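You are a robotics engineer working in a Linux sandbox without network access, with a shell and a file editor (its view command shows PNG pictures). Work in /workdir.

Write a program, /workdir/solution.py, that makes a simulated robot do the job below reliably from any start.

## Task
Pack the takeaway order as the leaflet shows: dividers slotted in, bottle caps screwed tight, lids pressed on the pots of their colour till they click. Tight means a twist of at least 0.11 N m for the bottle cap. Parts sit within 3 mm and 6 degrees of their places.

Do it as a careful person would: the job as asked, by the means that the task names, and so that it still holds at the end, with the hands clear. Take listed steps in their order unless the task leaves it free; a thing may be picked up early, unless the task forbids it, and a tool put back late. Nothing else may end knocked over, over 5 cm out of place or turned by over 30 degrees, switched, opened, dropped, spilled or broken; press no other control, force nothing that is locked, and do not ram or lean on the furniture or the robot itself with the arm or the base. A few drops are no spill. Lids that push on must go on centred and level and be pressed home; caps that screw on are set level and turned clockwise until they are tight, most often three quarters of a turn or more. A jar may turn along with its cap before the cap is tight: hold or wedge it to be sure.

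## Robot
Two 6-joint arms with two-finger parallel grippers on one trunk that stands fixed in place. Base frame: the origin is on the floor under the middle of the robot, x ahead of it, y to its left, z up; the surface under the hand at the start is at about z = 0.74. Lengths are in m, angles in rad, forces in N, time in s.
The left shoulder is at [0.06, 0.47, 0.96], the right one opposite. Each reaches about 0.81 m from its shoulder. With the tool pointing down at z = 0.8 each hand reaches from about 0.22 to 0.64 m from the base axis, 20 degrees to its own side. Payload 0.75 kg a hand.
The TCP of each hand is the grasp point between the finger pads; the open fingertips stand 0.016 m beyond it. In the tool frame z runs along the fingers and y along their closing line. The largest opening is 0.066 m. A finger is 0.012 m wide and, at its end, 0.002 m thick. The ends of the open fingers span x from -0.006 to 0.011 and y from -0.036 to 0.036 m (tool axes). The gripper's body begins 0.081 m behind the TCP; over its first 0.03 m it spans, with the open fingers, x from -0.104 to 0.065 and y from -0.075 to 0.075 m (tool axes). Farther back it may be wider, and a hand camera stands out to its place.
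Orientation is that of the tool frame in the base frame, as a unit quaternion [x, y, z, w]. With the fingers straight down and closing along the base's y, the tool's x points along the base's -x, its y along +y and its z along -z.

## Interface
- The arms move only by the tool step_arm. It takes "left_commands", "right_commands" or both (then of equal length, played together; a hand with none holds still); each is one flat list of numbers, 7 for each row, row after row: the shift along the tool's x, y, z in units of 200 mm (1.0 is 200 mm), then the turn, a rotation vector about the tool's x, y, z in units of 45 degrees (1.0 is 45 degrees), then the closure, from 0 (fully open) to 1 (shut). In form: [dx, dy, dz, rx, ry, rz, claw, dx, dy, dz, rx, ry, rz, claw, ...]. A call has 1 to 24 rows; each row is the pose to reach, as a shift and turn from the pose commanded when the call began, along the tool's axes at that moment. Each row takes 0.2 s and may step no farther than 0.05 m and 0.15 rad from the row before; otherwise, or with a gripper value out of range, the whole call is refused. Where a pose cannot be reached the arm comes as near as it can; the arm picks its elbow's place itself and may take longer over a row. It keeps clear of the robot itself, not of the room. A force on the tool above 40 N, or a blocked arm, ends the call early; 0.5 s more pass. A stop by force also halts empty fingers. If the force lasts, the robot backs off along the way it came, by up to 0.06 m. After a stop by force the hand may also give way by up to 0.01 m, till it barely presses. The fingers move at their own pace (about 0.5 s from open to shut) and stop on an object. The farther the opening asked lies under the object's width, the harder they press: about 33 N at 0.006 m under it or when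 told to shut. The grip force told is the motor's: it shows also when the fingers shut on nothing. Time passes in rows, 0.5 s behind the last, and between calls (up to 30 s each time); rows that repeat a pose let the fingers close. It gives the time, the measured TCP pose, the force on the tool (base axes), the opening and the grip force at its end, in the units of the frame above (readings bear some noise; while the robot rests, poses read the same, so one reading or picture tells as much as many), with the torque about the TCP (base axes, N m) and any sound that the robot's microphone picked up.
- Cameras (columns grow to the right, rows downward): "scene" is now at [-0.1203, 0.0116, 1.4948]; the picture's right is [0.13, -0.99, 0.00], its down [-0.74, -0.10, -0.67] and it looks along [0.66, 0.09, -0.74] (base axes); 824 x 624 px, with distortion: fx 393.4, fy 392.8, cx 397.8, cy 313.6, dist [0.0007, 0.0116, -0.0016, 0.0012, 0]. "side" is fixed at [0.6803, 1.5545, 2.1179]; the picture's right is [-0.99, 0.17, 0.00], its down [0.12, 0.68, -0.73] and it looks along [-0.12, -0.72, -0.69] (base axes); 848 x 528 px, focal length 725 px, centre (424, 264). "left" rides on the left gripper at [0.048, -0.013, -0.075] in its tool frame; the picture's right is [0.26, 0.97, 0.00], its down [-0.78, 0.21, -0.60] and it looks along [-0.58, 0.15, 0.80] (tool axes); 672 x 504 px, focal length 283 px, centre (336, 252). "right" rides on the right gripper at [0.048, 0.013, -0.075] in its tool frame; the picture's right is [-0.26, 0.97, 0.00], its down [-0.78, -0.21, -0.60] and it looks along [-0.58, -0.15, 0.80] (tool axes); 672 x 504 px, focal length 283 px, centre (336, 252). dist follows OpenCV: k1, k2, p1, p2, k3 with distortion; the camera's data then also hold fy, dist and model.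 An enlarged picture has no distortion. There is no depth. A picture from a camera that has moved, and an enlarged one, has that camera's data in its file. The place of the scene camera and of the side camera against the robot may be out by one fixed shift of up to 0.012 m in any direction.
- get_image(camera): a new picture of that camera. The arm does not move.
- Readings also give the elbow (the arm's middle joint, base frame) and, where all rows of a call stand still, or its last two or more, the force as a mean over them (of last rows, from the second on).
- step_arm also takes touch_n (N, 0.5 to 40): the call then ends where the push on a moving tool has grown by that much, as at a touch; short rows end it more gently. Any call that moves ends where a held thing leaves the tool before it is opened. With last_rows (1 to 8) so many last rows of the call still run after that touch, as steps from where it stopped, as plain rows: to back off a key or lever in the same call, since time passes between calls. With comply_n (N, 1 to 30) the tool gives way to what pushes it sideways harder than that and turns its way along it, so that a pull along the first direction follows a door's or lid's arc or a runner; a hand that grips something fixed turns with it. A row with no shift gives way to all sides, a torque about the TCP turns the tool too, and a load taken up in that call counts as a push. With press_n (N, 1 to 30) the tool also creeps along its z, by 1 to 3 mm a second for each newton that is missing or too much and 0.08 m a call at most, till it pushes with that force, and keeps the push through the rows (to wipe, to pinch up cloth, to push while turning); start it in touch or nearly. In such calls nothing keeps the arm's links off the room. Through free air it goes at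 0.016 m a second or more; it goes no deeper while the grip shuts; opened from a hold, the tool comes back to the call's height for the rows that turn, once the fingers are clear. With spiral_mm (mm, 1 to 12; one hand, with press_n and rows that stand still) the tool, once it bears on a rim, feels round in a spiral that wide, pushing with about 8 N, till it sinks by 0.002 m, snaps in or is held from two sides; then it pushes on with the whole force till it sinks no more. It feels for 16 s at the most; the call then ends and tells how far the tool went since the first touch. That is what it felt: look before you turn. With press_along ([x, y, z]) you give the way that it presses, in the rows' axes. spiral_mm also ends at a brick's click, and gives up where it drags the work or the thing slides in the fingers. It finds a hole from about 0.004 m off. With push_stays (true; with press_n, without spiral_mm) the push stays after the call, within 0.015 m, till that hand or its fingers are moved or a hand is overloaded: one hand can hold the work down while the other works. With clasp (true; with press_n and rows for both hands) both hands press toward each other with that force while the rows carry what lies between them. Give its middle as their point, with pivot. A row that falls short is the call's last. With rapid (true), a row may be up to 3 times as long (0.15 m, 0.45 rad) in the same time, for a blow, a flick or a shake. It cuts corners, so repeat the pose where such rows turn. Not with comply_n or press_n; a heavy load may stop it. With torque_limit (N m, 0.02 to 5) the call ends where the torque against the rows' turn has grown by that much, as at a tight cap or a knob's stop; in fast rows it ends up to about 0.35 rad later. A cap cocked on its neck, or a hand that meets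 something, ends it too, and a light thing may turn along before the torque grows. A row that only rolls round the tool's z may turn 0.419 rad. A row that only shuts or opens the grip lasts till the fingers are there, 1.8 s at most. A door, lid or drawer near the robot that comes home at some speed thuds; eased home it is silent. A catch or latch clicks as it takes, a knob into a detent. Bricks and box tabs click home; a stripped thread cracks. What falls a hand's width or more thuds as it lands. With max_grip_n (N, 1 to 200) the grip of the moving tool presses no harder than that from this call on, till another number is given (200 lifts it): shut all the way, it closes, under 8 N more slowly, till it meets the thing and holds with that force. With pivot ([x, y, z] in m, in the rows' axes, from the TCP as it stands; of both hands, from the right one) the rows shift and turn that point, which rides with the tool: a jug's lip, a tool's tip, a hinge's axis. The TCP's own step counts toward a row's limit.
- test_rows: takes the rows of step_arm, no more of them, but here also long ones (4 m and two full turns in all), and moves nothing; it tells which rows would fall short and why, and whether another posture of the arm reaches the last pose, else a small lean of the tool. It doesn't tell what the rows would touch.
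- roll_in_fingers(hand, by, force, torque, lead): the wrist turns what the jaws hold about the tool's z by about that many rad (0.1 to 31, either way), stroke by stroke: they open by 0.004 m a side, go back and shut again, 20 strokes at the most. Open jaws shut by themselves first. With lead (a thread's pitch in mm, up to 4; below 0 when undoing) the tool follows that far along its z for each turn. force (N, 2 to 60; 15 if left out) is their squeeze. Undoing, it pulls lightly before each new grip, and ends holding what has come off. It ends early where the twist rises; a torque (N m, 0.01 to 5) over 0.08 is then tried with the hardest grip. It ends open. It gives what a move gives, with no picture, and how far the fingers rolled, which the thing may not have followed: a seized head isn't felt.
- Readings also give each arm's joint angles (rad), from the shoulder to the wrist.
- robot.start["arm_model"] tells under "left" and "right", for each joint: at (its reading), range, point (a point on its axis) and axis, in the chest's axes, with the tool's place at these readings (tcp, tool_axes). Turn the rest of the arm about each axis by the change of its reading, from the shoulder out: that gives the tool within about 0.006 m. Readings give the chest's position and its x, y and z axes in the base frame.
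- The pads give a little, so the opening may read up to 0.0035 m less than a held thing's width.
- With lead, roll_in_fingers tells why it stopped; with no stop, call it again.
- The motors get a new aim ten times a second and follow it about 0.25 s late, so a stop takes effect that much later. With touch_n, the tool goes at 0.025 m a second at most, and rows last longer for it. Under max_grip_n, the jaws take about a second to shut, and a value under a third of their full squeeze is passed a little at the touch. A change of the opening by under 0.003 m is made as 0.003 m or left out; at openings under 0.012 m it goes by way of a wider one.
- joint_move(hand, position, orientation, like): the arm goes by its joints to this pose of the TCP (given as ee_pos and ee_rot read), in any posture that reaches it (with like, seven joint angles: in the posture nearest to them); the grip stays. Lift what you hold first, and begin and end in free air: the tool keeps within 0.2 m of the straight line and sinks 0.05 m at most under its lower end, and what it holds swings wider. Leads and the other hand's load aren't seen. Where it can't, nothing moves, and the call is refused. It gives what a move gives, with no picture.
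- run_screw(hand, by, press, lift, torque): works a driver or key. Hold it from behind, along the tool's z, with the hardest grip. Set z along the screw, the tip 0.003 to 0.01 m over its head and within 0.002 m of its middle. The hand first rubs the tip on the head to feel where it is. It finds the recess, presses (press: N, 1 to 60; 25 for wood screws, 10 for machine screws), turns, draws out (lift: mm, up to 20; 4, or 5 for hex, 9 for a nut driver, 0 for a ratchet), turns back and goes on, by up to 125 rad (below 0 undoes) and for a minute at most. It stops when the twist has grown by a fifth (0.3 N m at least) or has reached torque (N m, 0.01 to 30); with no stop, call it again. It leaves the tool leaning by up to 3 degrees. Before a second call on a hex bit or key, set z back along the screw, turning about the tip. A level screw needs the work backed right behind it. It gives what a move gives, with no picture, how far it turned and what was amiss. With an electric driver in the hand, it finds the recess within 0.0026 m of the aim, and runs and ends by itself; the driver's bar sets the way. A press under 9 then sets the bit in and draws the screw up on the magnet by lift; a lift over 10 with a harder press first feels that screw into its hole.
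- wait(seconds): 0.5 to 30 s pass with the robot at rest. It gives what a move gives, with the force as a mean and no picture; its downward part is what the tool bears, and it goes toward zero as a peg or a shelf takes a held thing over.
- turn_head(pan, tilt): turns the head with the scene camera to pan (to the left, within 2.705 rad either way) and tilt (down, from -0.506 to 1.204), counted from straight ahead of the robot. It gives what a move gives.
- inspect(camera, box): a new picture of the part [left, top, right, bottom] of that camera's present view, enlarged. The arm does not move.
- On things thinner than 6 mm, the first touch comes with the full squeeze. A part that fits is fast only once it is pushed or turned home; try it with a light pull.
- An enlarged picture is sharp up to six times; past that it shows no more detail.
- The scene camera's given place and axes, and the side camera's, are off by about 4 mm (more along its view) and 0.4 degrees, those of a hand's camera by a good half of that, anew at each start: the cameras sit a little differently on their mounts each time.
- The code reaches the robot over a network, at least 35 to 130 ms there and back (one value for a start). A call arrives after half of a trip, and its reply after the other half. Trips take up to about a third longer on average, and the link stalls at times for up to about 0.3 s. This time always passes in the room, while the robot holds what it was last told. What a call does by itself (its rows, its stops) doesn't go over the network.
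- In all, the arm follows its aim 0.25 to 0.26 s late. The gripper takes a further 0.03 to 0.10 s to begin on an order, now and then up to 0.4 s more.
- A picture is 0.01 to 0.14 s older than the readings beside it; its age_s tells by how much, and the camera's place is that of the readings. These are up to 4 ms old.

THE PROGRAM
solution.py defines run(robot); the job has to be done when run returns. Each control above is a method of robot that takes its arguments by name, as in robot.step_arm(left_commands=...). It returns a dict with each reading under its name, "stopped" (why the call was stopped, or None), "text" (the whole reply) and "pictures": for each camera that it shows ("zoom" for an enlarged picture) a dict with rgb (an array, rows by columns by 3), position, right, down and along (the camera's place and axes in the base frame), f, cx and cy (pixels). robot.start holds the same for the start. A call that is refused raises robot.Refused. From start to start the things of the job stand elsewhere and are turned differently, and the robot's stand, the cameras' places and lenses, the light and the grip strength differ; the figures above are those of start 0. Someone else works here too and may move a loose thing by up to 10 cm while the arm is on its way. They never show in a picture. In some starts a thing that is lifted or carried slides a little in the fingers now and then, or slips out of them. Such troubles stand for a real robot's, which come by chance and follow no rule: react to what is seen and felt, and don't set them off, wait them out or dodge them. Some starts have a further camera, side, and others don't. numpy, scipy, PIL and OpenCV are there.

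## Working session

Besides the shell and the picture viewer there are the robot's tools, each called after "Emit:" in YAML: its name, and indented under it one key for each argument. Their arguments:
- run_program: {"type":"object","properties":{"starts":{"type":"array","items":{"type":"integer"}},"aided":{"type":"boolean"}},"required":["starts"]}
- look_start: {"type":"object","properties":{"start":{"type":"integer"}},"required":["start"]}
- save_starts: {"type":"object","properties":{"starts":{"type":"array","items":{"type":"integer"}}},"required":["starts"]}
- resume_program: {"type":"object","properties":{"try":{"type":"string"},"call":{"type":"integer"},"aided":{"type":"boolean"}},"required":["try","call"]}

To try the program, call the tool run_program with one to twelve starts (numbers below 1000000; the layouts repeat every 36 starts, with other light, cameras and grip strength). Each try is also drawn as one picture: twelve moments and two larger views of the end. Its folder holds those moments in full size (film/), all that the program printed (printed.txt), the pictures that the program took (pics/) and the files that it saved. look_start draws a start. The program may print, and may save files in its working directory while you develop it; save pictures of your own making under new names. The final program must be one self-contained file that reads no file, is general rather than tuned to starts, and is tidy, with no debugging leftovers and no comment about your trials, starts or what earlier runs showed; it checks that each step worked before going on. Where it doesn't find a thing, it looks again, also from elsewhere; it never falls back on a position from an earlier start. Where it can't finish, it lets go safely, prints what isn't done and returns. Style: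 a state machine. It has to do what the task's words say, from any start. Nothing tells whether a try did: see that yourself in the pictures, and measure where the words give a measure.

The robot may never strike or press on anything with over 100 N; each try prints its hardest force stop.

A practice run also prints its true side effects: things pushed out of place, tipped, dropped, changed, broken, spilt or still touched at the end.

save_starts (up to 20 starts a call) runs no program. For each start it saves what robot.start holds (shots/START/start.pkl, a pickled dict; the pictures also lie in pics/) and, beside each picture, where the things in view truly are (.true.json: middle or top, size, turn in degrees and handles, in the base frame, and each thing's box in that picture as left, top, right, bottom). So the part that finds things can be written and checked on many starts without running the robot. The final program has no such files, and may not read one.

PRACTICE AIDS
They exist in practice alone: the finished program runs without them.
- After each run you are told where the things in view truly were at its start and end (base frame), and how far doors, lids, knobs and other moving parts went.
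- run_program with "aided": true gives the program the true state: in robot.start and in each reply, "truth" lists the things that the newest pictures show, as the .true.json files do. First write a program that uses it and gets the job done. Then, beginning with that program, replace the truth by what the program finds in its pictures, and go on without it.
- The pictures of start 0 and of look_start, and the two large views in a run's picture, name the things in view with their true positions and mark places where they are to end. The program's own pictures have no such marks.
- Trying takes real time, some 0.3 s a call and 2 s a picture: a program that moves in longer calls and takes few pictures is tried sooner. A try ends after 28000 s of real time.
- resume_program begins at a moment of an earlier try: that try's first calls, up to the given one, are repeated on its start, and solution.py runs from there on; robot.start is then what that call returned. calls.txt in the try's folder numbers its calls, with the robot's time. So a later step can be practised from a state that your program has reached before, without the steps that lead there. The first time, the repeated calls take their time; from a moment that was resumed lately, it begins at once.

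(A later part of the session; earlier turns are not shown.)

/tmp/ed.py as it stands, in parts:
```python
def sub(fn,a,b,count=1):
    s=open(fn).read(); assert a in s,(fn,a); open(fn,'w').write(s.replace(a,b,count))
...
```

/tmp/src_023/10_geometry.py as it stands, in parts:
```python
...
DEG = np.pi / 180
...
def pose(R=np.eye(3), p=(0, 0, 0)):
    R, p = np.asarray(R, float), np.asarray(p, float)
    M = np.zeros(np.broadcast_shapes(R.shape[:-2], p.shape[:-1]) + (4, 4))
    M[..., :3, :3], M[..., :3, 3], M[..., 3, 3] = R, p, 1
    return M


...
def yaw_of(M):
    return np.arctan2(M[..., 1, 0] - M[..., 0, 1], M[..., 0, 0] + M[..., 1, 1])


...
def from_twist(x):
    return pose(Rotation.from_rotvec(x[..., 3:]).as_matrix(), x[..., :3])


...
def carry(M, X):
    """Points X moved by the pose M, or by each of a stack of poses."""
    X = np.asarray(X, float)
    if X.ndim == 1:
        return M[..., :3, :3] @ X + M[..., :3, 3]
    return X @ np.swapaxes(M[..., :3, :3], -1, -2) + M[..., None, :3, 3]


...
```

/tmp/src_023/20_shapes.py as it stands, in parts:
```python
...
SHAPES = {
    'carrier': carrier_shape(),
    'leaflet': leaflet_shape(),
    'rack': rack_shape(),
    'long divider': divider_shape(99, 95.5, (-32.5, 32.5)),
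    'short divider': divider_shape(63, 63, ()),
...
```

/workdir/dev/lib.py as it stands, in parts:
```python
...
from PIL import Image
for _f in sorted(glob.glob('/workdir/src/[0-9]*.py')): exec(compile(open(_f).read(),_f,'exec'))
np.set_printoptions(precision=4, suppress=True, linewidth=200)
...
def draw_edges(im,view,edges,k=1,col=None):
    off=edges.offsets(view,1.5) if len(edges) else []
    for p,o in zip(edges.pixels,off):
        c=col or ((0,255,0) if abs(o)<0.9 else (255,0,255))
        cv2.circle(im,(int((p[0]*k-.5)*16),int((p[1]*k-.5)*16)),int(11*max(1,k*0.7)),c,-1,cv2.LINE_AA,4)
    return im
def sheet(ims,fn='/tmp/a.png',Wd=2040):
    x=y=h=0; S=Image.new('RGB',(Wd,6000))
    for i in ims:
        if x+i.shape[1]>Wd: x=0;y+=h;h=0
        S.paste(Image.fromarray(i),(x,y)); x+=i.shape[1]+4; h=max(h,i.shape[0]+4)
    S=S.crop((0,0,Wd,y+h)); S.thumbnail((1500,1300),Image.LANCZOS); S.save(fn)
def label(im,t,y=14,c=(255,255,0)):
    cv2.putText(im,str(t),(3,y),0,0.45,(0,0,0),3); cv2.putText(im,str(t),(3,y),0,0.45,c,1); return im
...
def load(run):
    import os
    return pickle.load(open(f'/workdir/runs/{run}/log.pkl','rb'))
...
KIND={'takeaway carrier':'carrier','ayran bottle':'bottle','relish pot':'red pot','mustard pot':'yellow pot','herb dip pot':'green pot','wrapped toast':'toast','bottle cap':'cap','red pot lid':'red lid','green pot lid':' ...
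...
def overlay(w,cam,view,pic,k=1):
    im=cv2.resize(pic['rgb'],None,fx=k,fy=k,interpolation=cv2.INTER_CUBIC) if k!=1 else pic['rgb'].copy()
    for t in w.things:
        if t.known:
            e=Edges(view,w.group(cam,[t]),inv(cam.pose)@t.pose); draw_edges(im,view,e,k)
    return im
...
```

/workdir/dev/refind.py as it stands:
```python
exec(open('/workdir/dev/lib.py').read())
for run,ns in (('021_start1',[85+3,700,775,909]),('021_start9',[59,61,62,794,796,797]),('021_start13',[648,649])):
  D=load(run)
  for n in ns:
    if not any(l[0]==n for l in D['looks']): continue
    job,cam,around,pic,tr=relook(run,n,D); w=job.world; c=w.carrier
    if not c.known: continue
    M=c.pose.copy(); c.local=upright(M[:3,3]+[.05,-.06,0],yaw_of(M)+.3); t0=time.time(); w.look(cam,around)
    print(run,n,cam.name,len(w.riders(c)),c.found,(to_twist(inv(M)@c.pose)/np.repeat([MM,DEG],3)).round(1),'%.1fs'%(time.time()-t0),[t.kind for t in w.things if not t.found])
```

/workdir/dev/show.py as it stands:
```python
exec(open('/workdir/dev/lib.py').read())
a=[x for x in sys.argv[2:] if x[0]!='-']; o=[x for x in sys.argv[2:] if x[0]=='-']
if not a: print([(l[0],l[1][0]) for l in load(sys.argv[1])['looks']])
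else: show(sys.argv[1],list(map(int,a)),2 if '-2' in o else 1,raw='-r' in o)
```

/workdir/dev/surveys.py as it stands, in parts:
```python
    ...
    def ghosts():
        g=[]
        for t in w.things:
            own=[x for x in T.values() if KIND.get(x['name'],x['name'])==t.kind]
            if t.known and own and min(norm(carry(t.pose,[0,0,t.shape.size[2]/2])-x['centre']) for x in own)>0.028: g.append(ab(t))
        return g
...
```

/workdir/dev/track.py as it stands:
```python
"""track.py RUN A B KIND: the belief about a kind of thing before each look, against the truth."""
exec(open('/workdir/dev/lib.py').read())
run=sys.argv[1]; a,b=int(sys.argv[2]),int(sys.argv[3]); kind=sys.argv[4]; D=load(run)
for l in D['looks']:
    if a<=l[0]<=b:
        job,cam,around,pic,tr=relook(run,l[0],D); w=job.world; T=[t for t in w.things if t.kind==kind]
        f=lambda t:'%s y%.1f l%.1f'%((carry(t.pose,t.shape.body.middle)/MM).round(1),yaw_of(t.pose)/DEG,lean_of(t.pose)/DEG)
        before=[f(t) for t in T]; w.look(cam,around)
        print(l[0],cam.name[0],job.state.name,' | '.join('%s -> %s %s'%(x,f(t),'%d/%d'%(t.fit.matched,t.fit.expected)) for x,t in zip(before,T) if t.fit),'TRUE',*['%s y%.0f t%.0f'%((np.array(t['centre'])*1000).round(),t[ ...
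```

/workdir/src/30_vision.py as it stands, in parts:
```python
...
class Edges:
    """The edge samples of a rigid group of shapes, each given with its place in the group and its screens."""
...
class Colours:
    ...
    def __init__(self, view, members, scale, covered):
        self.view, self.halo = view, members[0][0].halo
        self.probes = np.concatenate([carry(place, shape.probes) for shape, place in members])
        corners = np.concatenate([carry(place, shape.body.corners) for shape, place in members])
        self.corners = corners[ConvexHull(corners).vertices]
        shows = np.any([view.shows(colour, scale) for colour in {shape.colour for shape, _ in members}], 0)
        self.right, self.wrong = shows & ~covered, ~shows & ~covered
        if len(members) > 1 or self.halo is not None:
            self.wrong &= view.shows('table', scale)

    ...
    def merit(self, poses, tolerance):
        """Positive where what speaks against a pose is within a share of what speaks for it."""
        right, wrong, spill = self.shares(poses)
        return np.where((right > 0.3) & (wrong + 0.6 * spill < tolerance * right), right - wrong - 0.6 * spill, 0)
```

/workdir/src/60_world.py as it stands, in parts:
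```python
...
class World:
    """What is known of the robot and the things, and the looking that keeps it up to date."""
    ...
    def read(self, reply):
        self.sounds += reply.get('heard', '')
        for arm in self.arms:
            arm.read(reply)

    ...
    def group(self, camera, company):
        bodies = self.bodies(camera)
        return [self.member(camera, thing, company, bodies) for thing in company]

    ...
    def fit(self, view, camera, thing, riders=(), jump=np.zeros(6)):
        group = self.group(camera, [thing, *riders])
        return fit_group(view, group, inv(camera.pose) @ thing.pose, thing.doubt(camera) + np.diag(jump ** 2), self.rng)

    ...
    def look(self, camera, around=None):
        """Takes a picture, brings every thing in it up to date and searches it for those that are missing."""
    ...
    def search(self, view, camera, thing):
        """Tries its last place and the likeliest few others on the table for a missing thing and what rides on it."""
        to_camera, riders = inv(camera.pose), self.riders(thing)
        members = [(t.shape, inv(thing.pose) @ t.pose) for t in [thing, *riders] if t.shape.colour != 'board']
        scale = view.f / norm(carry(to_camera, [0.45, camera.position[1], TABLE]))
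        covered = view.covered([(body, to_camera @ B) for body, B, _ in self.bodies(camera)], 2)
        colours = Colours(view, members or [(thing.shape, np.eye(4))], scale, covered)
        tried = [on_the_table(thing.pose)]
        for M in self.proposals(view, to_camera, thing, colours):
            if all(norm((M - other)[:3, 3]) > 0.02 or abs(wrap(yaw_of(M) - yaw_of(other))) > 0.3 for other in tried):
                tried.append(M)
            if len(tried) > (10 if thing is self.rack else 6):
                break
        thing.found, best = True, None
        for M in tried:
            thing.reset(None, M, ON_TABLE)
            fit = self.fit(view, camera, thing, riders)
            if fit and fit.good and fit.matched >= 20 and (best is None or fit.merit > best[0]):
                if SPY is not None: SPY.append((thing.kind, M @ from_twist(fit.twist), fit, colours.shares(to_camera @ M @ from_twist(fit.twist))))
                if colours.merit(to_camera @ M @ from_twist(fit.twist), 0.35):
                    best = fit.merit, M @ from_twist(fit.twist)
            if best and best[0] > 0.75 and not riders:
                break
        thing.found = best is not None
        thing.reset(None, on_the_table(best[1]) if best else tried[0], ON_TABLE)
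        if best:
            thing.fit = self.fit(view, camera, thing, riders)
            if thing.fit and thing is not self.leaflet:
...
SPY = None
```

View /tmp/a.png

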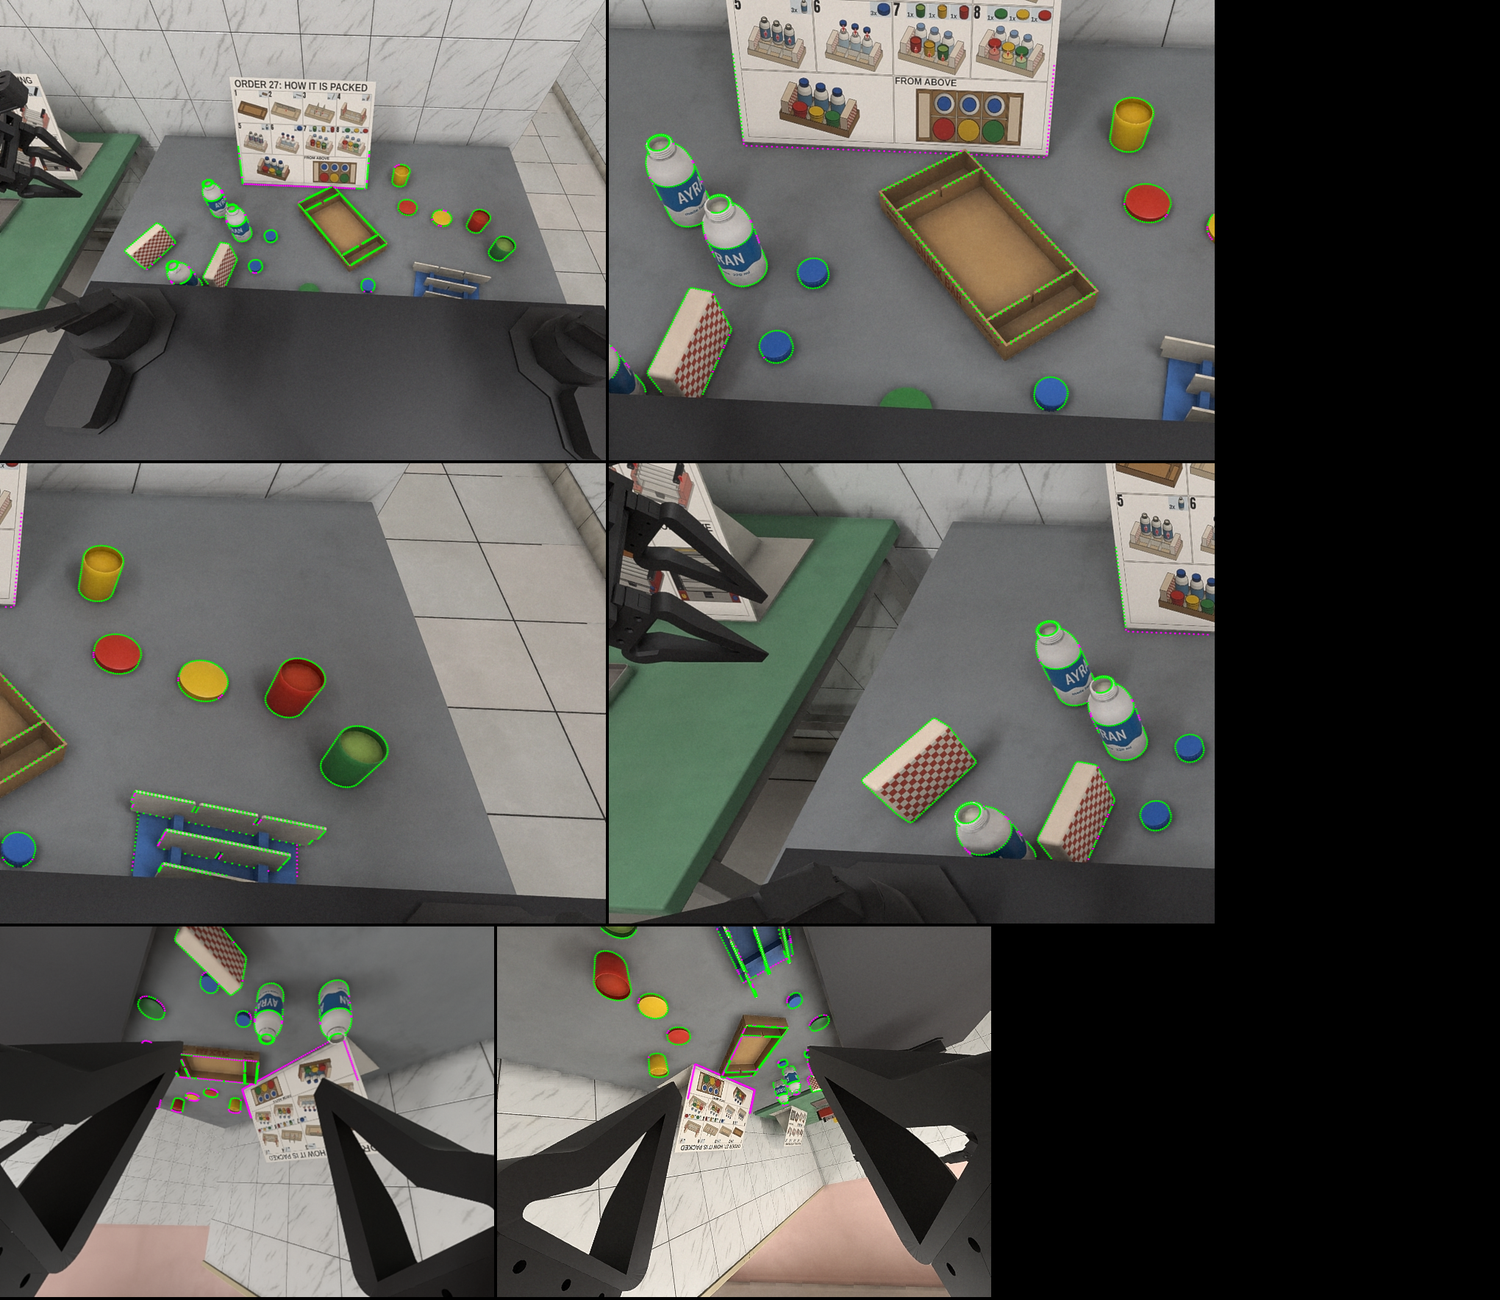

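```bash
cd /workdir && export OMP_NUM_THREADS=1 OPENBLAS_NUM_THREADS=1 && python3 - <<'E'
exec(open('/tmp/ed.py').read())
sub('src/30_vision.py','''        self.probes = np.concatenate([carry(place, shape.probes) for shape, place in members])
        corners = np.concatenate([carry(place, shape.body.corners) for shape, place in members])
        self.corners = corners[ConvexHull(corners).vertices]
        shows = np.any([view.shows(colour, scale) for colour in {shape.colour for shape, _ in members}], 0)
''','''        corners = np.concatenate([carry(place, shape.body.corners) for shape, place in members])
        self.corners = corners[ConvexHull(corners).vertices]
        coloured = members[:1] + [(shape, place) for shape, place in members[1:] if shape.colour != 'board']
        self.probes = np.concatenate([carry(place, shape.probes) for shape, place in coloured])
        shows = np.any([view.shows(colour, scale) for colour in {shape.colour for shape, _ in coloured}], 0)
''')
sub('src/60_world.py',"for t in [thing, *riders] if t.shape.colour != 'board']","for t in [thing, *riders]]")
sub('src/60_world.py',"members or [(thing.shape, np.eye(4))]","members")
sub('src/60_world.py',"M @ from_twist(fit.twist), 0.35):","M @ from_twist(fit.twist), 2 * (fit.share - 0.6)):")
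E
rm -f /tmp/spy.txt; (python3 dev/surveys.py -a -s > /tmp/sa.txt & python3 dev/surveys.py -b -s > /tmp/sb.txt; wait); sort -n /tmp/sa.txt /tmp/sb.txt | tr '\n' ';'; echo; python3 dev/refind.py
```

```text
  0  5.6s  |  |  |  |  | ;  1  5.6s rep |  |  |  |  | ;  2  5.1s ca |  |  |  |  | ;  3  5.4s ca | ca | ca |  |  | ;  4  5.1s  |  |  |  |  | ;  5  5.5s to |  |  |  |  | ;  6  5.0s  |  |  |  |  | ;  7  5.7s  |  |  |  |  | ;  8  5.4s  |  |  |  |  | ;  9  5.6s ca,ca,ca | ca,ca | ca,ca |  |  | ; 10  5.2s  |  |  |  |  | ; 11  5.3s  |  |  |  |  | ; 12  5.4s grl |  |  |  |  | ; 13  5.6s  |  |  |  |  | ; 14  5.4s  |  |  |  |  | ; 15  5.3s  |  |  |  |  | ; 16  5.8s ca | ca | ca |  |  | ; 17  5.7s yep |  |  |  |  | ;
021_start1 88 scene 1 True [ 0.3  0.1  0.1 -0.   0.  -0.1] 1.5s []
021_start1 700 scene 11 False [-36.8 -68.9   0.2  -0.    0.   17.2] 0.7s ['carrier']
021_start1 775 scene 13 False [-36.8 -69.    0.3  -0.    0.   17.2] 0.6s ['carrier']
021_start1 909 scene 16 True [-0.2  0.1  0.3 -0.  -0.   0. ] 6.9s []
021_start9 61 scene 1 True [-0.1 -0.1  0.   0.   0.  -0. ] 1.3s []
021_start9 62 scene 1 False [-47.1  62.3   0.    0.1  -0.   17.2] 0.3s ['carrier']
021_start9 796 scene 15 True [ 0.8  0.3  0.2  0.  -0.   0. ] 4.3s []
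021_start9 797 scene 15 True [ 0.4 -0.4  0.2 -0.1 -0.   0.1] 5.3s []
021_start13 648 scene 12 True [-0.3 -0.6  0.3 -0.   0.1 -0. ] 5.8s []
021_start13 649 scene 12 False [59.2 50.9  0.3 -0.  -0.  17.2] 4.0s ['carrier']
```

```bash
cd /workdir && export OMP_NUM_THREADS=1 OPENBLAS_NUM_THREADS=1 && sed -i "s#glob.glob('/workdir/src/\[0-9\]\*.py')#glob.glob(__import__('os').environ.get('SRC','/workdir/src')+'/[0-9]*.py')#" dev/lib.py && SRC=/tmp/src_023 python3 dev/refind.py; python3 dev/show.py 021_start1 700 775 >/dev/null; cp /tmp/a.png /tmp/b.png
```

```text
021_start1 88 scene 1 True [ 0.3  0.1  0.1 -0.   0.  -0.1] 1.4s []
021_start1 700 scene 11 False [-36.8 -68.9   0.2  -0.    0.   17.2] 0.6s ['carrier']
021_start1 775 scene 13 False [-36.8 -69.    0.3  -0.    0.   17.2] 0.6s ['carrier']
021_start1 909 scene 16 True [-0.2  0.1  0.3 -0.  -0.   0. ] 5.9s []
021_start9 61 scene 1 True [-0.1 -0.1  0.   0.   0.  -0. ] 1.1s []
021_start9 62 scene 1 False [-47.1  62.3   0.    0.1  -0.   17.2] 0.3s ['carrier']
021_start9 796 scene 15 True [ 0.9  0.3  0.2  0.  -0.   0. ] 3.6s []
021_start9 797 scene 15 True [ 0.4 -0.4  0.2 -0.1 -0.   0.1] 4.1s []
021_start13 648 scene 12 True [-0.3 -0.6  0.3 -0.   0.1 -0.1] 4.9s []
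021_start13 649 scene 12 False [59.2 50.9  0.3 -0.  -0.  17.2] 3.3s ['carrier']
```

Emit:
save_starts:
  starts: [72,73,74,75,76,77,78,79,80,81,82,83,84,85,86,87,88,89]

```text
shots/72: start.pkl, pics/000_scene.true.json, pics/000_right.true.json, pics/000_left.true.json, pics/000_side.true.json
shots/73: start.pkl, pics/000_scene.true.json, pics/000_right.true.json, pics/000_left.true.json, pics/000_side.true.json
shots/74: start.pkl, pics/000_scene.true.json, pics/000_right.true.json, pics/000_left.true.json, pics/000_side.true.json
shots/75: start.pkl, pics/000_scene.true.json, pics/000_right.true.json, pics/000_left.true.json, pics/000_side.true.json
shots/76: start.pkl, pics/000_scene.true.json, pics/000_right.true.json, pics/000_left.true.json, pics/000_side.true.json
shots/77: start.pkl, pics/000_scene.true.json, pics/000_right.true.json, pics/000_left.true.json, pics/000_side.true.json
shots/78: start.pkl, pics/000_scene.true.json, pics/000_right.true.json, pics/000_left.true.json, pics/000_side.true.json
shots/79: start.pkl, pics/000_scene.true.json, pics/000_right.true.json, pics/000_left.true.json, pics/000_side.true.json
shots/80: start.pkl, pics/000_scene.true.json, pics/000_right.true.json, pics/000_left.true.json, pics/000_side.true.json
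shots/81: start.pkl, pics/000_scene.true.json, pics/000_right.true.json, pics/000_left.true.json, pics/000_side.true.json
shots/82: start.pkl, pics/000_scene.true.json, pics/000_right.true.json, pics/000_left.true.json, pics/000_side.true.json
shots/83: start.pkl, pics/000_scene.true.json, pics/000_right.true.json, pics/000_left.true.json, pics/000_side.true.json
shots/84: start.pkl, pics/000_scene.true.json, pics/000_right.true.json, pics/000_left.true.json, pics/000_side.true.json
shots/85: start.pkl, pics/000_scene.true.json, pics/000_right.true.json, pics/000_left.true.json, pics/000_side.true.json
shots/86: start.pkl, pics/000_scene.true.json, pics/000_right.true.json, pics/000_left.true.json, pics/000_side.true.json
shots/87: start.pkl, pics/000_scene.true.json, pics/000_right.true.json, pics/000_left.true.json, pics/000_side.true.json
shots/88: start.pkl, pics/000_scene.true.json, pics/000_right.true.json, pics/000_left.true.json, pics/000_side.true.json
shots/89: start.pkl, pics/000_scene.true.json, pics/000_right.true.json, pics/000_left.true.json, pics/000_side.true.json
```

```bash
cd /workdir && cat > dev/shots.py <<'E'
"""shots.py N...: finds the things in the start's scene picture; lists those missed though in view, and ghosts."""
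exec(open('/workdir/dev/lib.py').read())
ims=[]
for n in [a for a in sys.argv[1:] if a[0]!='-']:
    class R: start=pickle.load(open(f'/workdir/shots/{n}/start.pkl','rb'))
    w=World(R); out=[]
    T=json.load(open(f'/workdir/shots/{n}/pics/000_scene.true.json')); T=T if isinstance(T,list) else T.get('things',T)
    pic=R.start['pictures']['scene']; w.photograph=lambda c,a=None: pic; globals()['SPY']=[]
    v=w.look(w.scene,None); v=w.look(w.scene,None)
    for t in w.things:
        own=[x for x in T if KIND.get(x['name'],x['name'])==t.kind]
        if t.known and own and min(norm(carry(t.pose,[0,0,t.shape.size[2]/2])-x['centre']) for x in own)>0.03: out.append('!'+t.kind)
    print(n,'grey',w.scene.grey.round(),[t.kind for t in w.things if not t.found],out,flush=True)
    if '-v' in sys.argv: ims.append(label(overlay(w,w.scene,v,pic)[130:450,100:760].copy(),n))
if ims: sheet(ims)
E
echo ok
```

```text
ok
```

```bash
cd /workdir && export OMP_NUM_THREADS=1 OPENBLAS_NUM_THREADS=1 && (python3 dev/shots.py $(seq 72 80) > /tmp/sa.txt & python3 dev/shots.py $(seq 81 89) > /tmp/sb.txt; wait); cat /tmp/sa.txt /tmp/sb.txt
```

```text
72 grey [135. 130. 123.] ['leaflet', 'bottle', 'red lid', 'green lid', 'cap'] []
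73 grey [108. 108.  99.] ['bottle', 'bottle', 'red pot', 'yellow pot', 'red lid', 'yellow lid', 'cap', 'cap'] []
74 grey [120. 121. 117.] ['yellow pot', 'green pot', 'cap', 'cap'] []
75 grey [ 84.  92. 103.] ['leaflet', 'yellow pot', 'yellow lid'] []
76 grey [105. 110. 114.] ['yellow pot', 'yellow lid'] []
77 grey [135. 133. 131.] ['bottle', 'yellow pot', 'toast'] []
78 grey [108. 117. 121.] ['leaflet', 'bottle', 'bottle', 'bottle'] []
79 grey [117. 111. 109.] ['toast'] []
80 grey [132. 136. 134.] ['bottle', 'yellow pot', 'green pot', 'red lid', 'yellow lid', 'toast'] []
81 grey [120. 120. 123.] ['bottle', 'yellow pot', 'green pot'] ['!cap']
82 grey [129. 127. 123.] ['red pot', 'toast'] []
83 grey [ 99. 107. 116.] [] []
84 grey [121. 126. 128.] ['yellow pot', 'green lid'] []
85 grey [109. 105.  98.] ['bottle', 'yellow pot', 'cap'] []
86 grey [ 99. 108. 120.] ['leaflet', 'bottle', 'red pot', 'toast', 'toast'] []
87 grey [129. 132. 126.] ['bottle', 'green pot', 'cap'] []
88 grey [136. 134. 131.] ['yellow pot', 'cap'] []
89 grey [96. 97. 97.] ['bottle', 'yellow pot', 'green pot', 'toast', 'toast'] []
```

```bash
cd /workdir && export OMP_NUM_THREADS=1 OPENBLAS_NUM_THREADS=1 && python3 dev/shots.py 72 75 78 81 86 89 73 80 85 -v > /dev/null
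```

```text
(no output)
```

View /tmp/a.png

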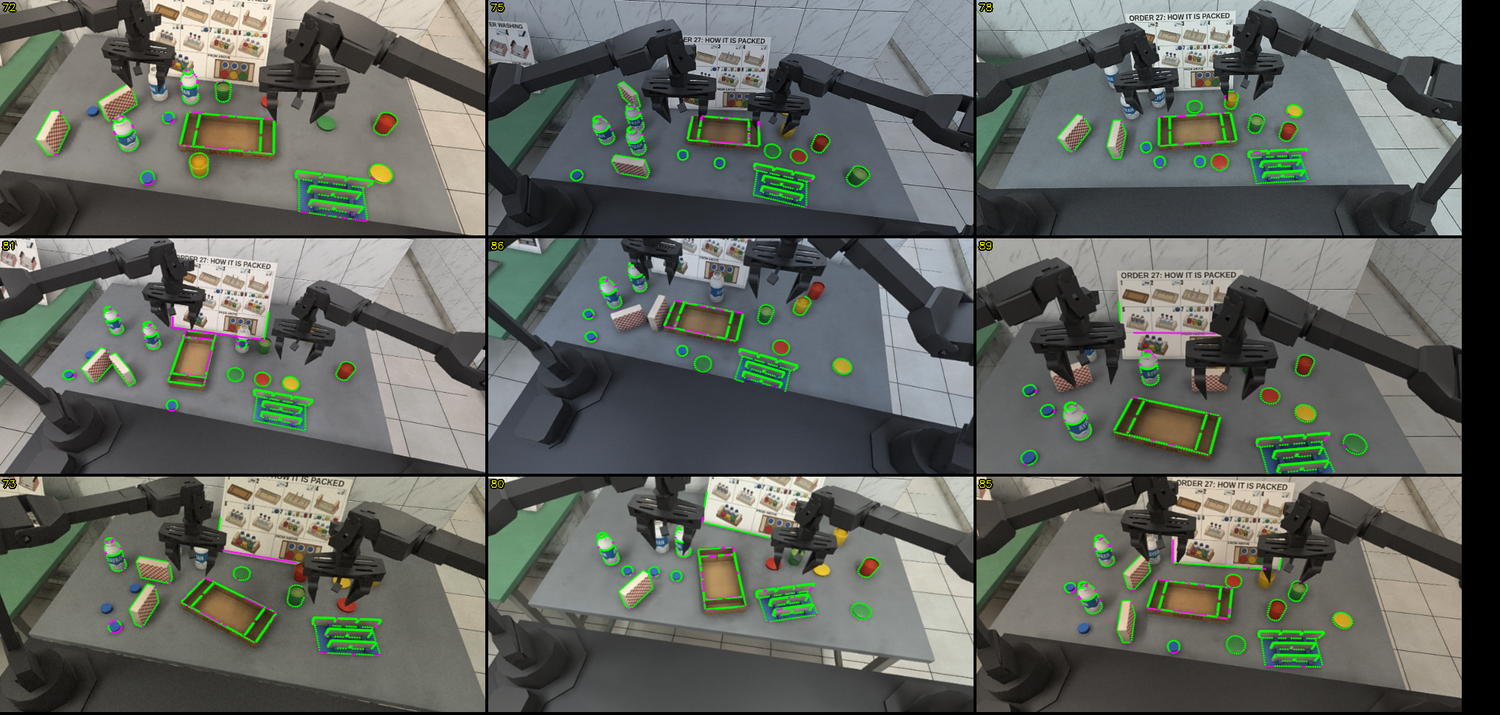

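```bash
cd /workdir && export OMP_NUM_THREADS=1 OPENBLAS_NUM_THREADS=1 && cat > /tmp/t.py <<'E'
exec(open('/workdir/dev/lib.py').read())
ims=[]
for n,kinds,crop in ((86,['toast','bottle'],(200,330,230,460)),(81,['bottle','cap'],(200,330,230,500)),(78,['bottle'],(170,300,230,460))):
    class R: start=pickle.load(open(f'/workdir/shots/{n}/start.pkl','rb'))
    w=World(R); pic=R.start['pictures']['scene']; w.photograph=lambda c,a=None: pic; SPY=[]
    v=w.look(w.scene,None); v=w.look(w.scene,None)
    for k,M,fit,sh in SPY:
        if k in kinds: print(n,k,(M[:2,3]*1000).round(),fit.matched,fit.expected,np.round(sh,2))
    a,b,c,d=crop; ims.append(cv2.resize(pic['rgb'][a:b,c:d],None,fx=2.5,fy=2.5))
    for k in kinds[:2]:
        m=v.shows(SHAPES[k].colour,v.f/0.95); ims.append(cv2.resize(np.uint8(pic['rgb']*(0.25+0.75*m[...,None]))[a:b,c:d],None,fx=2.5,fy=2.5))
sheet(ims)
E
python3 /tmp/t.py
```

```text
86 bottle [446. 558.] 104 111 [0.81 0.19 0.  ]
86 bottle [555. 490.] 59 64 [0.56 0.12 0.  ]
81 bottle [559. 640.] 101 111 [0.94 0.06 0.06]
81 bottle [509. 445.] 95 109 [0.94 0.06 0.  ]
81 cap [590.  74.] 20 24 [0.94 0.06 0.06]
81 cap [284. 705.] 22 24 [1. 0. 0.]
81 cap [241. 269.] 23 24 [0.97 0.   0.  ]
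81 cap [590.  73.] 20 24 [0.97 0.03 0.12]
81 cap [284. 706.] 22 24 [1. 0. 0.]
81 cap [590.  73.] 21 24 [0.94 0.06 0.12]
```

View /tmp/a.png

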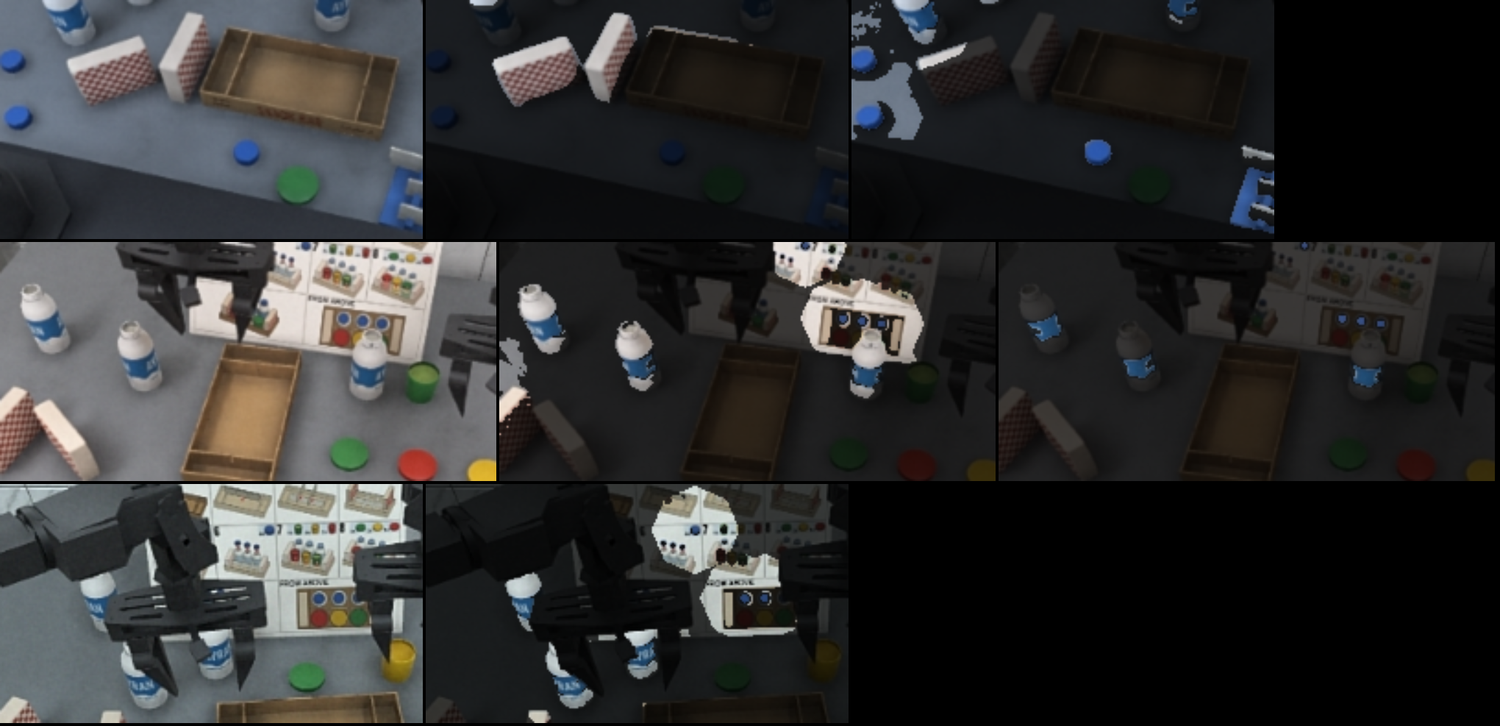

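```bash
cd /workdir && export OMP_NUM_THREADS=1 OPENBLAS_NUM_THREADS=1 && cat > /tmp/t.py <<'E'
exec(open('/workdir/dev/lib.py').read())
ims=[]
for n,kind,crop in ((86,'toast',(200,300,230,380)),(81,'bottle',(220,320,380,500))):
    class R: start=pickle.load(open(f'/workdir/shots/{n}/start.pkl','rb'))
    w=World(R); pic=R.start['pictures']['scene']; w.photograph=lambda c,a=None: pic
    v=w.look(w.scene,None)
    t=[t for t in w.things if t.kind==kind and not t.found][0]
    of=World.fit; im=cv2.resize(pic['rgb'],None,fx=5,fy=5,interpolation=cv2.INTER_CUBIC)
    def fit(s,view,cam,thing,*a,**k):
        f=of(s,view,cam,thing,*a,**k)
        if f:
            M=thing.pose@from_twist(f.twist); print(n,(thing.pose[:2,3]*1000).round(),round(yaw_of(thing.pose)/DEG),'->',(M[:2,3]*1000).round(),round(yaw_of(M)/DEG),f.matched,f.expected,round(f.surprise,1))
            if f.share>0.4: draw_edges(im,view,Edges(view,s.group(cam,[thing]),inv(cam.pose)@M),5)
        return f
    World.fit=fit; w.search(v,w.scene,t); World.fit=of
    T=json.load(open(f'/workdir/shots/{n}/pics/000_scene.true.json')); T=T if isinstance(T,list) else T.get('things',T)
    print([(x['centre'],x['yaw']) for x in T if KIND.get(x['name'])==kind])
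    a,b,c,d=np.array(crop)*5; ims.append(im[a:b,c:d])
sheet(ims,Wd=1400)
E
python3 /tmp/t.py
```

```text
86 [ 258. -558.] -72 -> [ 242. -554.] -89 27 62 10.1
86 [363. 453.] -36 -> [359. 447.] -51 43 45 6.6
86 [359. 447.] -51 -> [359. 446.] -51 43 45 0.1
[([0.409, 0.341, 0.78], 178.0), ([0.359, 0.438, 0.78], -51.0)]
81 [0. 0.] 0 -> [0. 0.] 0 0 53 0.0
81 [384. 670.] 0 -> [367. 662.] 0 14 102 3.4
81 [401. 653.] 0 -> [386. 646.] 0 12 100 2.6
81 [357. 662.] 0 -> [365. 661.] 0 14 102 0.5
81 [286. 670.] 0 -> [278. 673.] 0 14 114 0.5
81 [321. 670.] 0 -> [307. 719.] 0 21 92 24.2
81 [410. 679.] 0 -> [400. 719.] 0 20 112 15.0
[([0.564, 0.077, 0.8], 3.0), ([0.506, 0.448, 0.8], -164.0), ([0.557, 0.643, 0.8], 52.0)]
```

View /tmp/a.png

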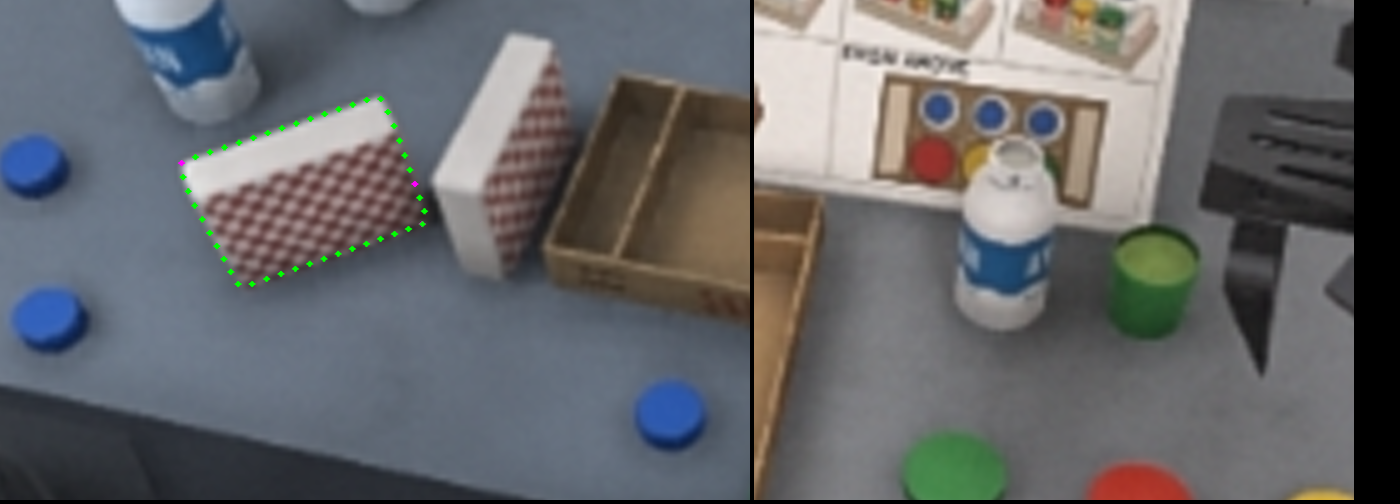

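```bash
cd /workdir && export OMP_NUM_THREADS=1 OPENBLAS_NUM_THREADS=1 && python3 - <<'E'
exec(open('/tmp/ed.py').read())
sub('src/30_vision.py',"""        return np.where((right > 0.3) & (wrong + 0.6 * spill < tolerance * right), right - wrong - 0.6 * spill, 0)""",
"""        against = wrong + 0.6 * spill
        return np.where((right > 0.3) & (against < tolerance * right), (right - against) / (right + wrong + 0.2), 0)""")
sub('src/60_world.py',"if len(tried) > (10 if thing is self.rack else 6):","if len(tried) > 10:")
E
(python3 dev/shots.py $(seq 72 80) > /tmp/sa.txt & python3 dev/shots.py $(seq 81 89) > /tmp/sb.txt; wait); cat /tmp/sa.txt /tmp/sb.txt | sed 's/grey.*\.\] //' ; (python3 dev/surveys.py -a > /tmp/sa.txt & python3 dev/surveys.py -b > /tmp/sb.txt; wait); sort -n /tmp/sa.txt /tmp/sb.txt | tr '\n' ';' | tr -s ' '
```

```text
72 ['red lid', 'green lid'] []
73 ['bottle', 'bottle', 'red pot', 'yellow pot', 'red lid', 'yellow lid', 'cap', 'cap'] []
74 ['yellow pot', 'green pot', 'cap', 'cap'] []
75 ['yellow pot', 'yellow lid'] []
76 ['yellow pot', 'yellow lid'] []
77 ['bottle', 'yellow pot', 'toast'] []
78 ['bottle', 'bottle'] []
79 ['toast'] []
80 ['bottle', 'bottle', 'yellow pot', 'green pot', 'red lid', 'yellow lid', 'toast'] []
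81 ['bottle', 'yellow pot', 'green pot'] ['!cap']
82 ['red pot', 'toast', 'toast'] []
83 [] []
84 ['yellow pot', 'green lid'] []
85 ['yellow pot', 'cap', 'cap'] []
86 ['bottle', 'red pot'] []
87 ['bottle', 'green pot', 'cap'] []
88 ['yellow pot', 'cap'] []
89 ['bottle', 'yellow pot', 'green pot', 'toast', 'toast'] []
 0 5.1s | | | | | ; 1 4.8s | | | | | ; 2 4.9s ca | | | | | ; 3 5.3s ca | ca | ca | | | ; 4 5.2s | | | | | ; 5 5.0s | | | | | ; 6 5.2s | | | | | ; 7 5.5s | | | | | ; 8 5.3s | | | | | ; 9 5.3s ca,ca,ca | ca,ca | ca,ca | | | ; 10 5.4s | | | | | ; 11 5.3s | | | | | ; 12 5.3s grl | | | | | ; 13 5.3s | | | | | ; 14 5.9s | | | | | ; 15 5.5s | | | | | ; 16 5.9s ca | ca | ca | | | ; 17 5.7s yep | | | | | ;
```

```bash
cd /workdir && export OMP_NUM_THREADS=1 OPENBLAS_NUM_THREADS=1 && grep -n "toast" runs/023_start8/notes.txt | cut -c1-140 | head -40; python3 dev/track.py 023_start8 100 150 toast | cut -c1-260
```

```text
26: 107  128.3 CHOOSE toast BRING left span 0 cost 3.7 lean 15 off 24 
27: 112  135.8 APPROACH toast  fit 85/105
28: 118  142.8 GRIP toast open 27.8 inhand [ 1.4 -0.   0.2 -0.3  1.4  0.7] fit 63/88
29: 123  151.7 CARRY toast err [ 2.4  2.9 49.2  0.5 -0.6 -0.1] fit 62/88
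30: 135  163.2 SET toast err [ 0.2 -0.5  1.3  0.1  0.6 -0.1] fit 62/88
31: 137  165.4 RELEASE toast  fit 62/88
32: 138  165.4 CHECK toast err [-2.7  1.5  0.3 -1.2 -0.4  1.7] fit 75/111
33: 138  165.4 CHOOSE toast NUDGE left span 0 cost 1.8 lean 22 off -12 
35: 142  177.4 APPROACH toast  fit 25/98
36: 144  180.0 RECOVER toast  fit 25/98
37: 152  186.3 SURVEY toast 
38: 152  186.3 ARRANGE toast 
39: 152  186.3 CHOOSE toast NUDGE left span 0 cost 3.1 lean 22 off -24 
41: 155  195.9 APPROACH toast  fit 40/103
42: 157  198.2 RECOVER toast  fit 40/103
43: 165  204.5 SURVEY toast 
44: 165  204.5 ARRANGE toast 
45: 165  204.5 CHOOSE toast NUDGE left span 0 cost 4.0 lean 36 off 24 
46: 170  215.6 APPROACH toast  fit 42/44
47: 178  222.9 GRIP toast open 27.8 inhand [-0.6  0.  -0.7  0.   0.3  0. ] fit 24/47
48: 183  227.6 SET toast err [ 3.6  2.3  3.6  0.6 -0.6 -0. ] fit 24/47
49: 185  229.9 RELEASE toast  fit 24/47
50: 186  229.9 CHECK toast err [ 1.6 -1.8 -0.  -0.3 -0.3  0.3] fit 58/64
51: 186  229.9 CHOOSE toast TIP left span 0 cost 20.0 lean 43 off 16 RELAY
52: 191  241.0 APPROACH toast  fit 77/77
53: 198  248.5 GRIP toast open 44.3 inhand [-894.9  650.5 -100.1  -75.6 -121.1  -36.9] fit 71/76
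55: 199  251.2 TIP toast open 27.7 fit 71/76
56: 201  253.2 RECOVER toast  fit 71/76
57: 210  261.1 SURVEY toast 
58: 210  261.1 ARRANGE toast 
59: 210  261.1 CHOOSE toast NUDGE left span 0 cost 3.6 lean 36 off 0 
60: 213  271.0 APPROACH toast  fit 66/67
61: 218  276.6 GRIP toast open 27.8 inhand [1.9 0.4 0.4 0.2 0.1 0.2] fit 51/65
62: 226  283.3 SET toast err [ 0.2  0.4 -0.5  0.4  0.   0.1] fit 51/65
63: 228  285.6 RELEASE toast  fit 51/65
64: 229  285.6 CHECK toast err [-1.4  0.2  0.4  0.1  0.5 -0. ] fit 66/69
65: 229  285.6 CHOOSE toast TIP left span 0 cost 24.7 lean 48 off -16 RELAY
66: 235  298.1 APPROACH toast  fit 112/115
67: 243  306.2 GRIP toast open 44.0 inhand [-799.9 -292.  -710.1   82.5  117.6  -52.2] fit 107/117
69: 244  308.9 TIP toast open 28.3 fit 107/117
100 r SLANT_IN  TRUE [373. 333. 780.] y-27 t0 [780. 373. 780.] y-112 t0
101 l SLANT_IN  TRUE [373. 333. 780.] y-27 t0 [780. 373. 780.] y-112 t0
107 l CHECK  TRUE [373. 333. 780.] y-27 t0 [780. 373. 780.] y-112 t0
110 l APPROACH [361.6 337.  780.1] y-29.2 l0.1 -> [360.8 340.1 780.1] y-27.1 l0.1 83/108 TRUE [373. 333. 780.] y-27 t0 [780. 373. 780.] y-112 t0
112 l APPROACH [360.8 340.1 780.1] y-27.1 l0.1 -> [360.9 339.9 780.2] y-27.1 l0.1 85/105 TRUE [373. 333. 780.] y-27 t0 [780. 373. 780.] y-112 t0
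114 l GRIP [360.9 339.9 780.2] y-27.1 l0.1 -> [361.  339.9 780.2] y-27.0 l0.1 79/99 TRUE [373. 333. 780.] y-27 t0 [780. 373. 780.] y-112 t0
118 l GRIP [359.3 340.7 812.2] y-27.0 l0.3 -> [361.7 339.8 810.5] y-26.3 l1.4 63/88 TRUE [371. 334. 812.] y-27 t0 [780. 373. 780.] y-112 t0
121 l CARRY [589.6 110.6 846.4] y104.9 l0.2 -> [589.9 110.4 846.2] y104.6 l0.4 63/87 TRUE [586. 119. 848.] y104 t1 [780. 373. 780.] y-112 t0
123 l CARRY [594.6 107.3 831.5] y105.1 l0.6 -> [594.3 107.8 832. ] y105.0 l0.8 62/88 TRUE [591. 115. 834.] y104 t1 [780. 373. 780.] y-112 t0
138 l CHECK [597.3 106.6 782.8] y105.2 l0.1 -> [592.3 115.8 783.1] y108.8 l1.3 75/111 TRUE [593. 120. 797.] y104 t17 [780. 373. 780.] y-112 t0
142 l APPROACH [592.3 115.8 783.1] y108.8 l1.3 -> [592.4 115.9 783.1] y108.8 l1.3 25/98 TRUE [593. 120. 797.] y104 t17 [780. 373. 780.] y-112 t0
147 s SURVEY [779.6 375.9 779.9] y68.4 l0.1 -> [779.8 375.9 779.9] y68.4 l0.1 40/41 TRUE [593. 120. 797.] y104 t17 [780. 373. 780.] y-112 t0
148 s SURVEY [779.8 375.9 779.9] y68.4 l0.1 -> [779.8 375.8 779.9] y68.4 l0.1 86/90 | [591.5 115.4 783.2] y108.7 l1.3 -> [591.5 115.5 783.4] y108.7 l1.3 55/78 TRUE [593. 120. 797.] y104 t17 [780. 373. 780.] y-112 t0
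149 s SURVEY  TRUE [593. 120. 797.] y104 t17 [780. 373. 780.] y-112 t0
150 s SURVEY [779.9 375.7 779.9] y68.4 l0.1 -> [780.  375.7 779.9] y68.4 l0.1 91/96 TRUE [593. 120. 797.] y104 t17 [780. 373. 780.] y-112 t0
```

```bash
cd /workdir && export OMP_NUM_THREADS=1 OPENBLAS_NUM_THREADS=1 && python3 dev/track.py 023_start8 0 99 toast | grep -v "^[0-9]* . [A-Z_]*  TRUE" | sed 's/TRUE.*//' | cut -c1-200 | tail -12; python3 dev/show.py 023_start8 112 118 138 >/dev/null
```

```text
3 s SURVEY [ 0.  0. 40.] y0.0 l0.0 -> [785.2 377.2 780. ] y68.3 l0.0 40/41 | [ 0.  0. 40.] y0.0 l0.0 -> [374.6 336.8 780. ] y-27.2 l0.0 58/60 
4 s SURVEY [785.2 377.5 780. ] y68.3 l0.0 -> [781.8 376.  780. ] y68.2 l0.1 86/91 | [374.8 337.2 780. ] y-27.2 l0.1 -> [373.1 335.9 780. ] y-27.3 l0.1 124/130 
6 s SURVEY [781.9 374.9 780. ] y68.2 l0.1 -> [781.8 374.4 780. ] y68.2 l0.1 90/96 | [373.2 335.  780. ] y-27.3 l0.1 -> [373.2 334.5 780. ] y-27.3 l0.1 130/130 
7 l SURVEY [781.8 374.4 780. ] y68.2 l0.1 -> [778.7 374.4 780. ] y68.4 l0.1 69/77 | [373.2 334.5 780. ] y-27.3 l0.1 -> [370.4 333.1 780. ] y-27.1 l0.1 86/87 
8 r SURVEY [778.7 374.4 780. ] y68.4 l0.1 -> [780.5 379.1 780. ] y68.6 l0.1 22/24 | [370.4 333.1 780. ] y-27.1 l0.1 -> [372.3 335.9 780. ] y-26.9 l0.1 24/32 
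10 r APPROACH [372.3 335.9 780. ] y-26.9 l0.1 -> [363.2 336.9 780.2] y-28.6 l0.2 48/55 
12 r GRIP [363.2 336.9 780.2] y-28.6 l0.2 -> [362.4 338.  780.2] y-29.0 l0.2 29/43 
```

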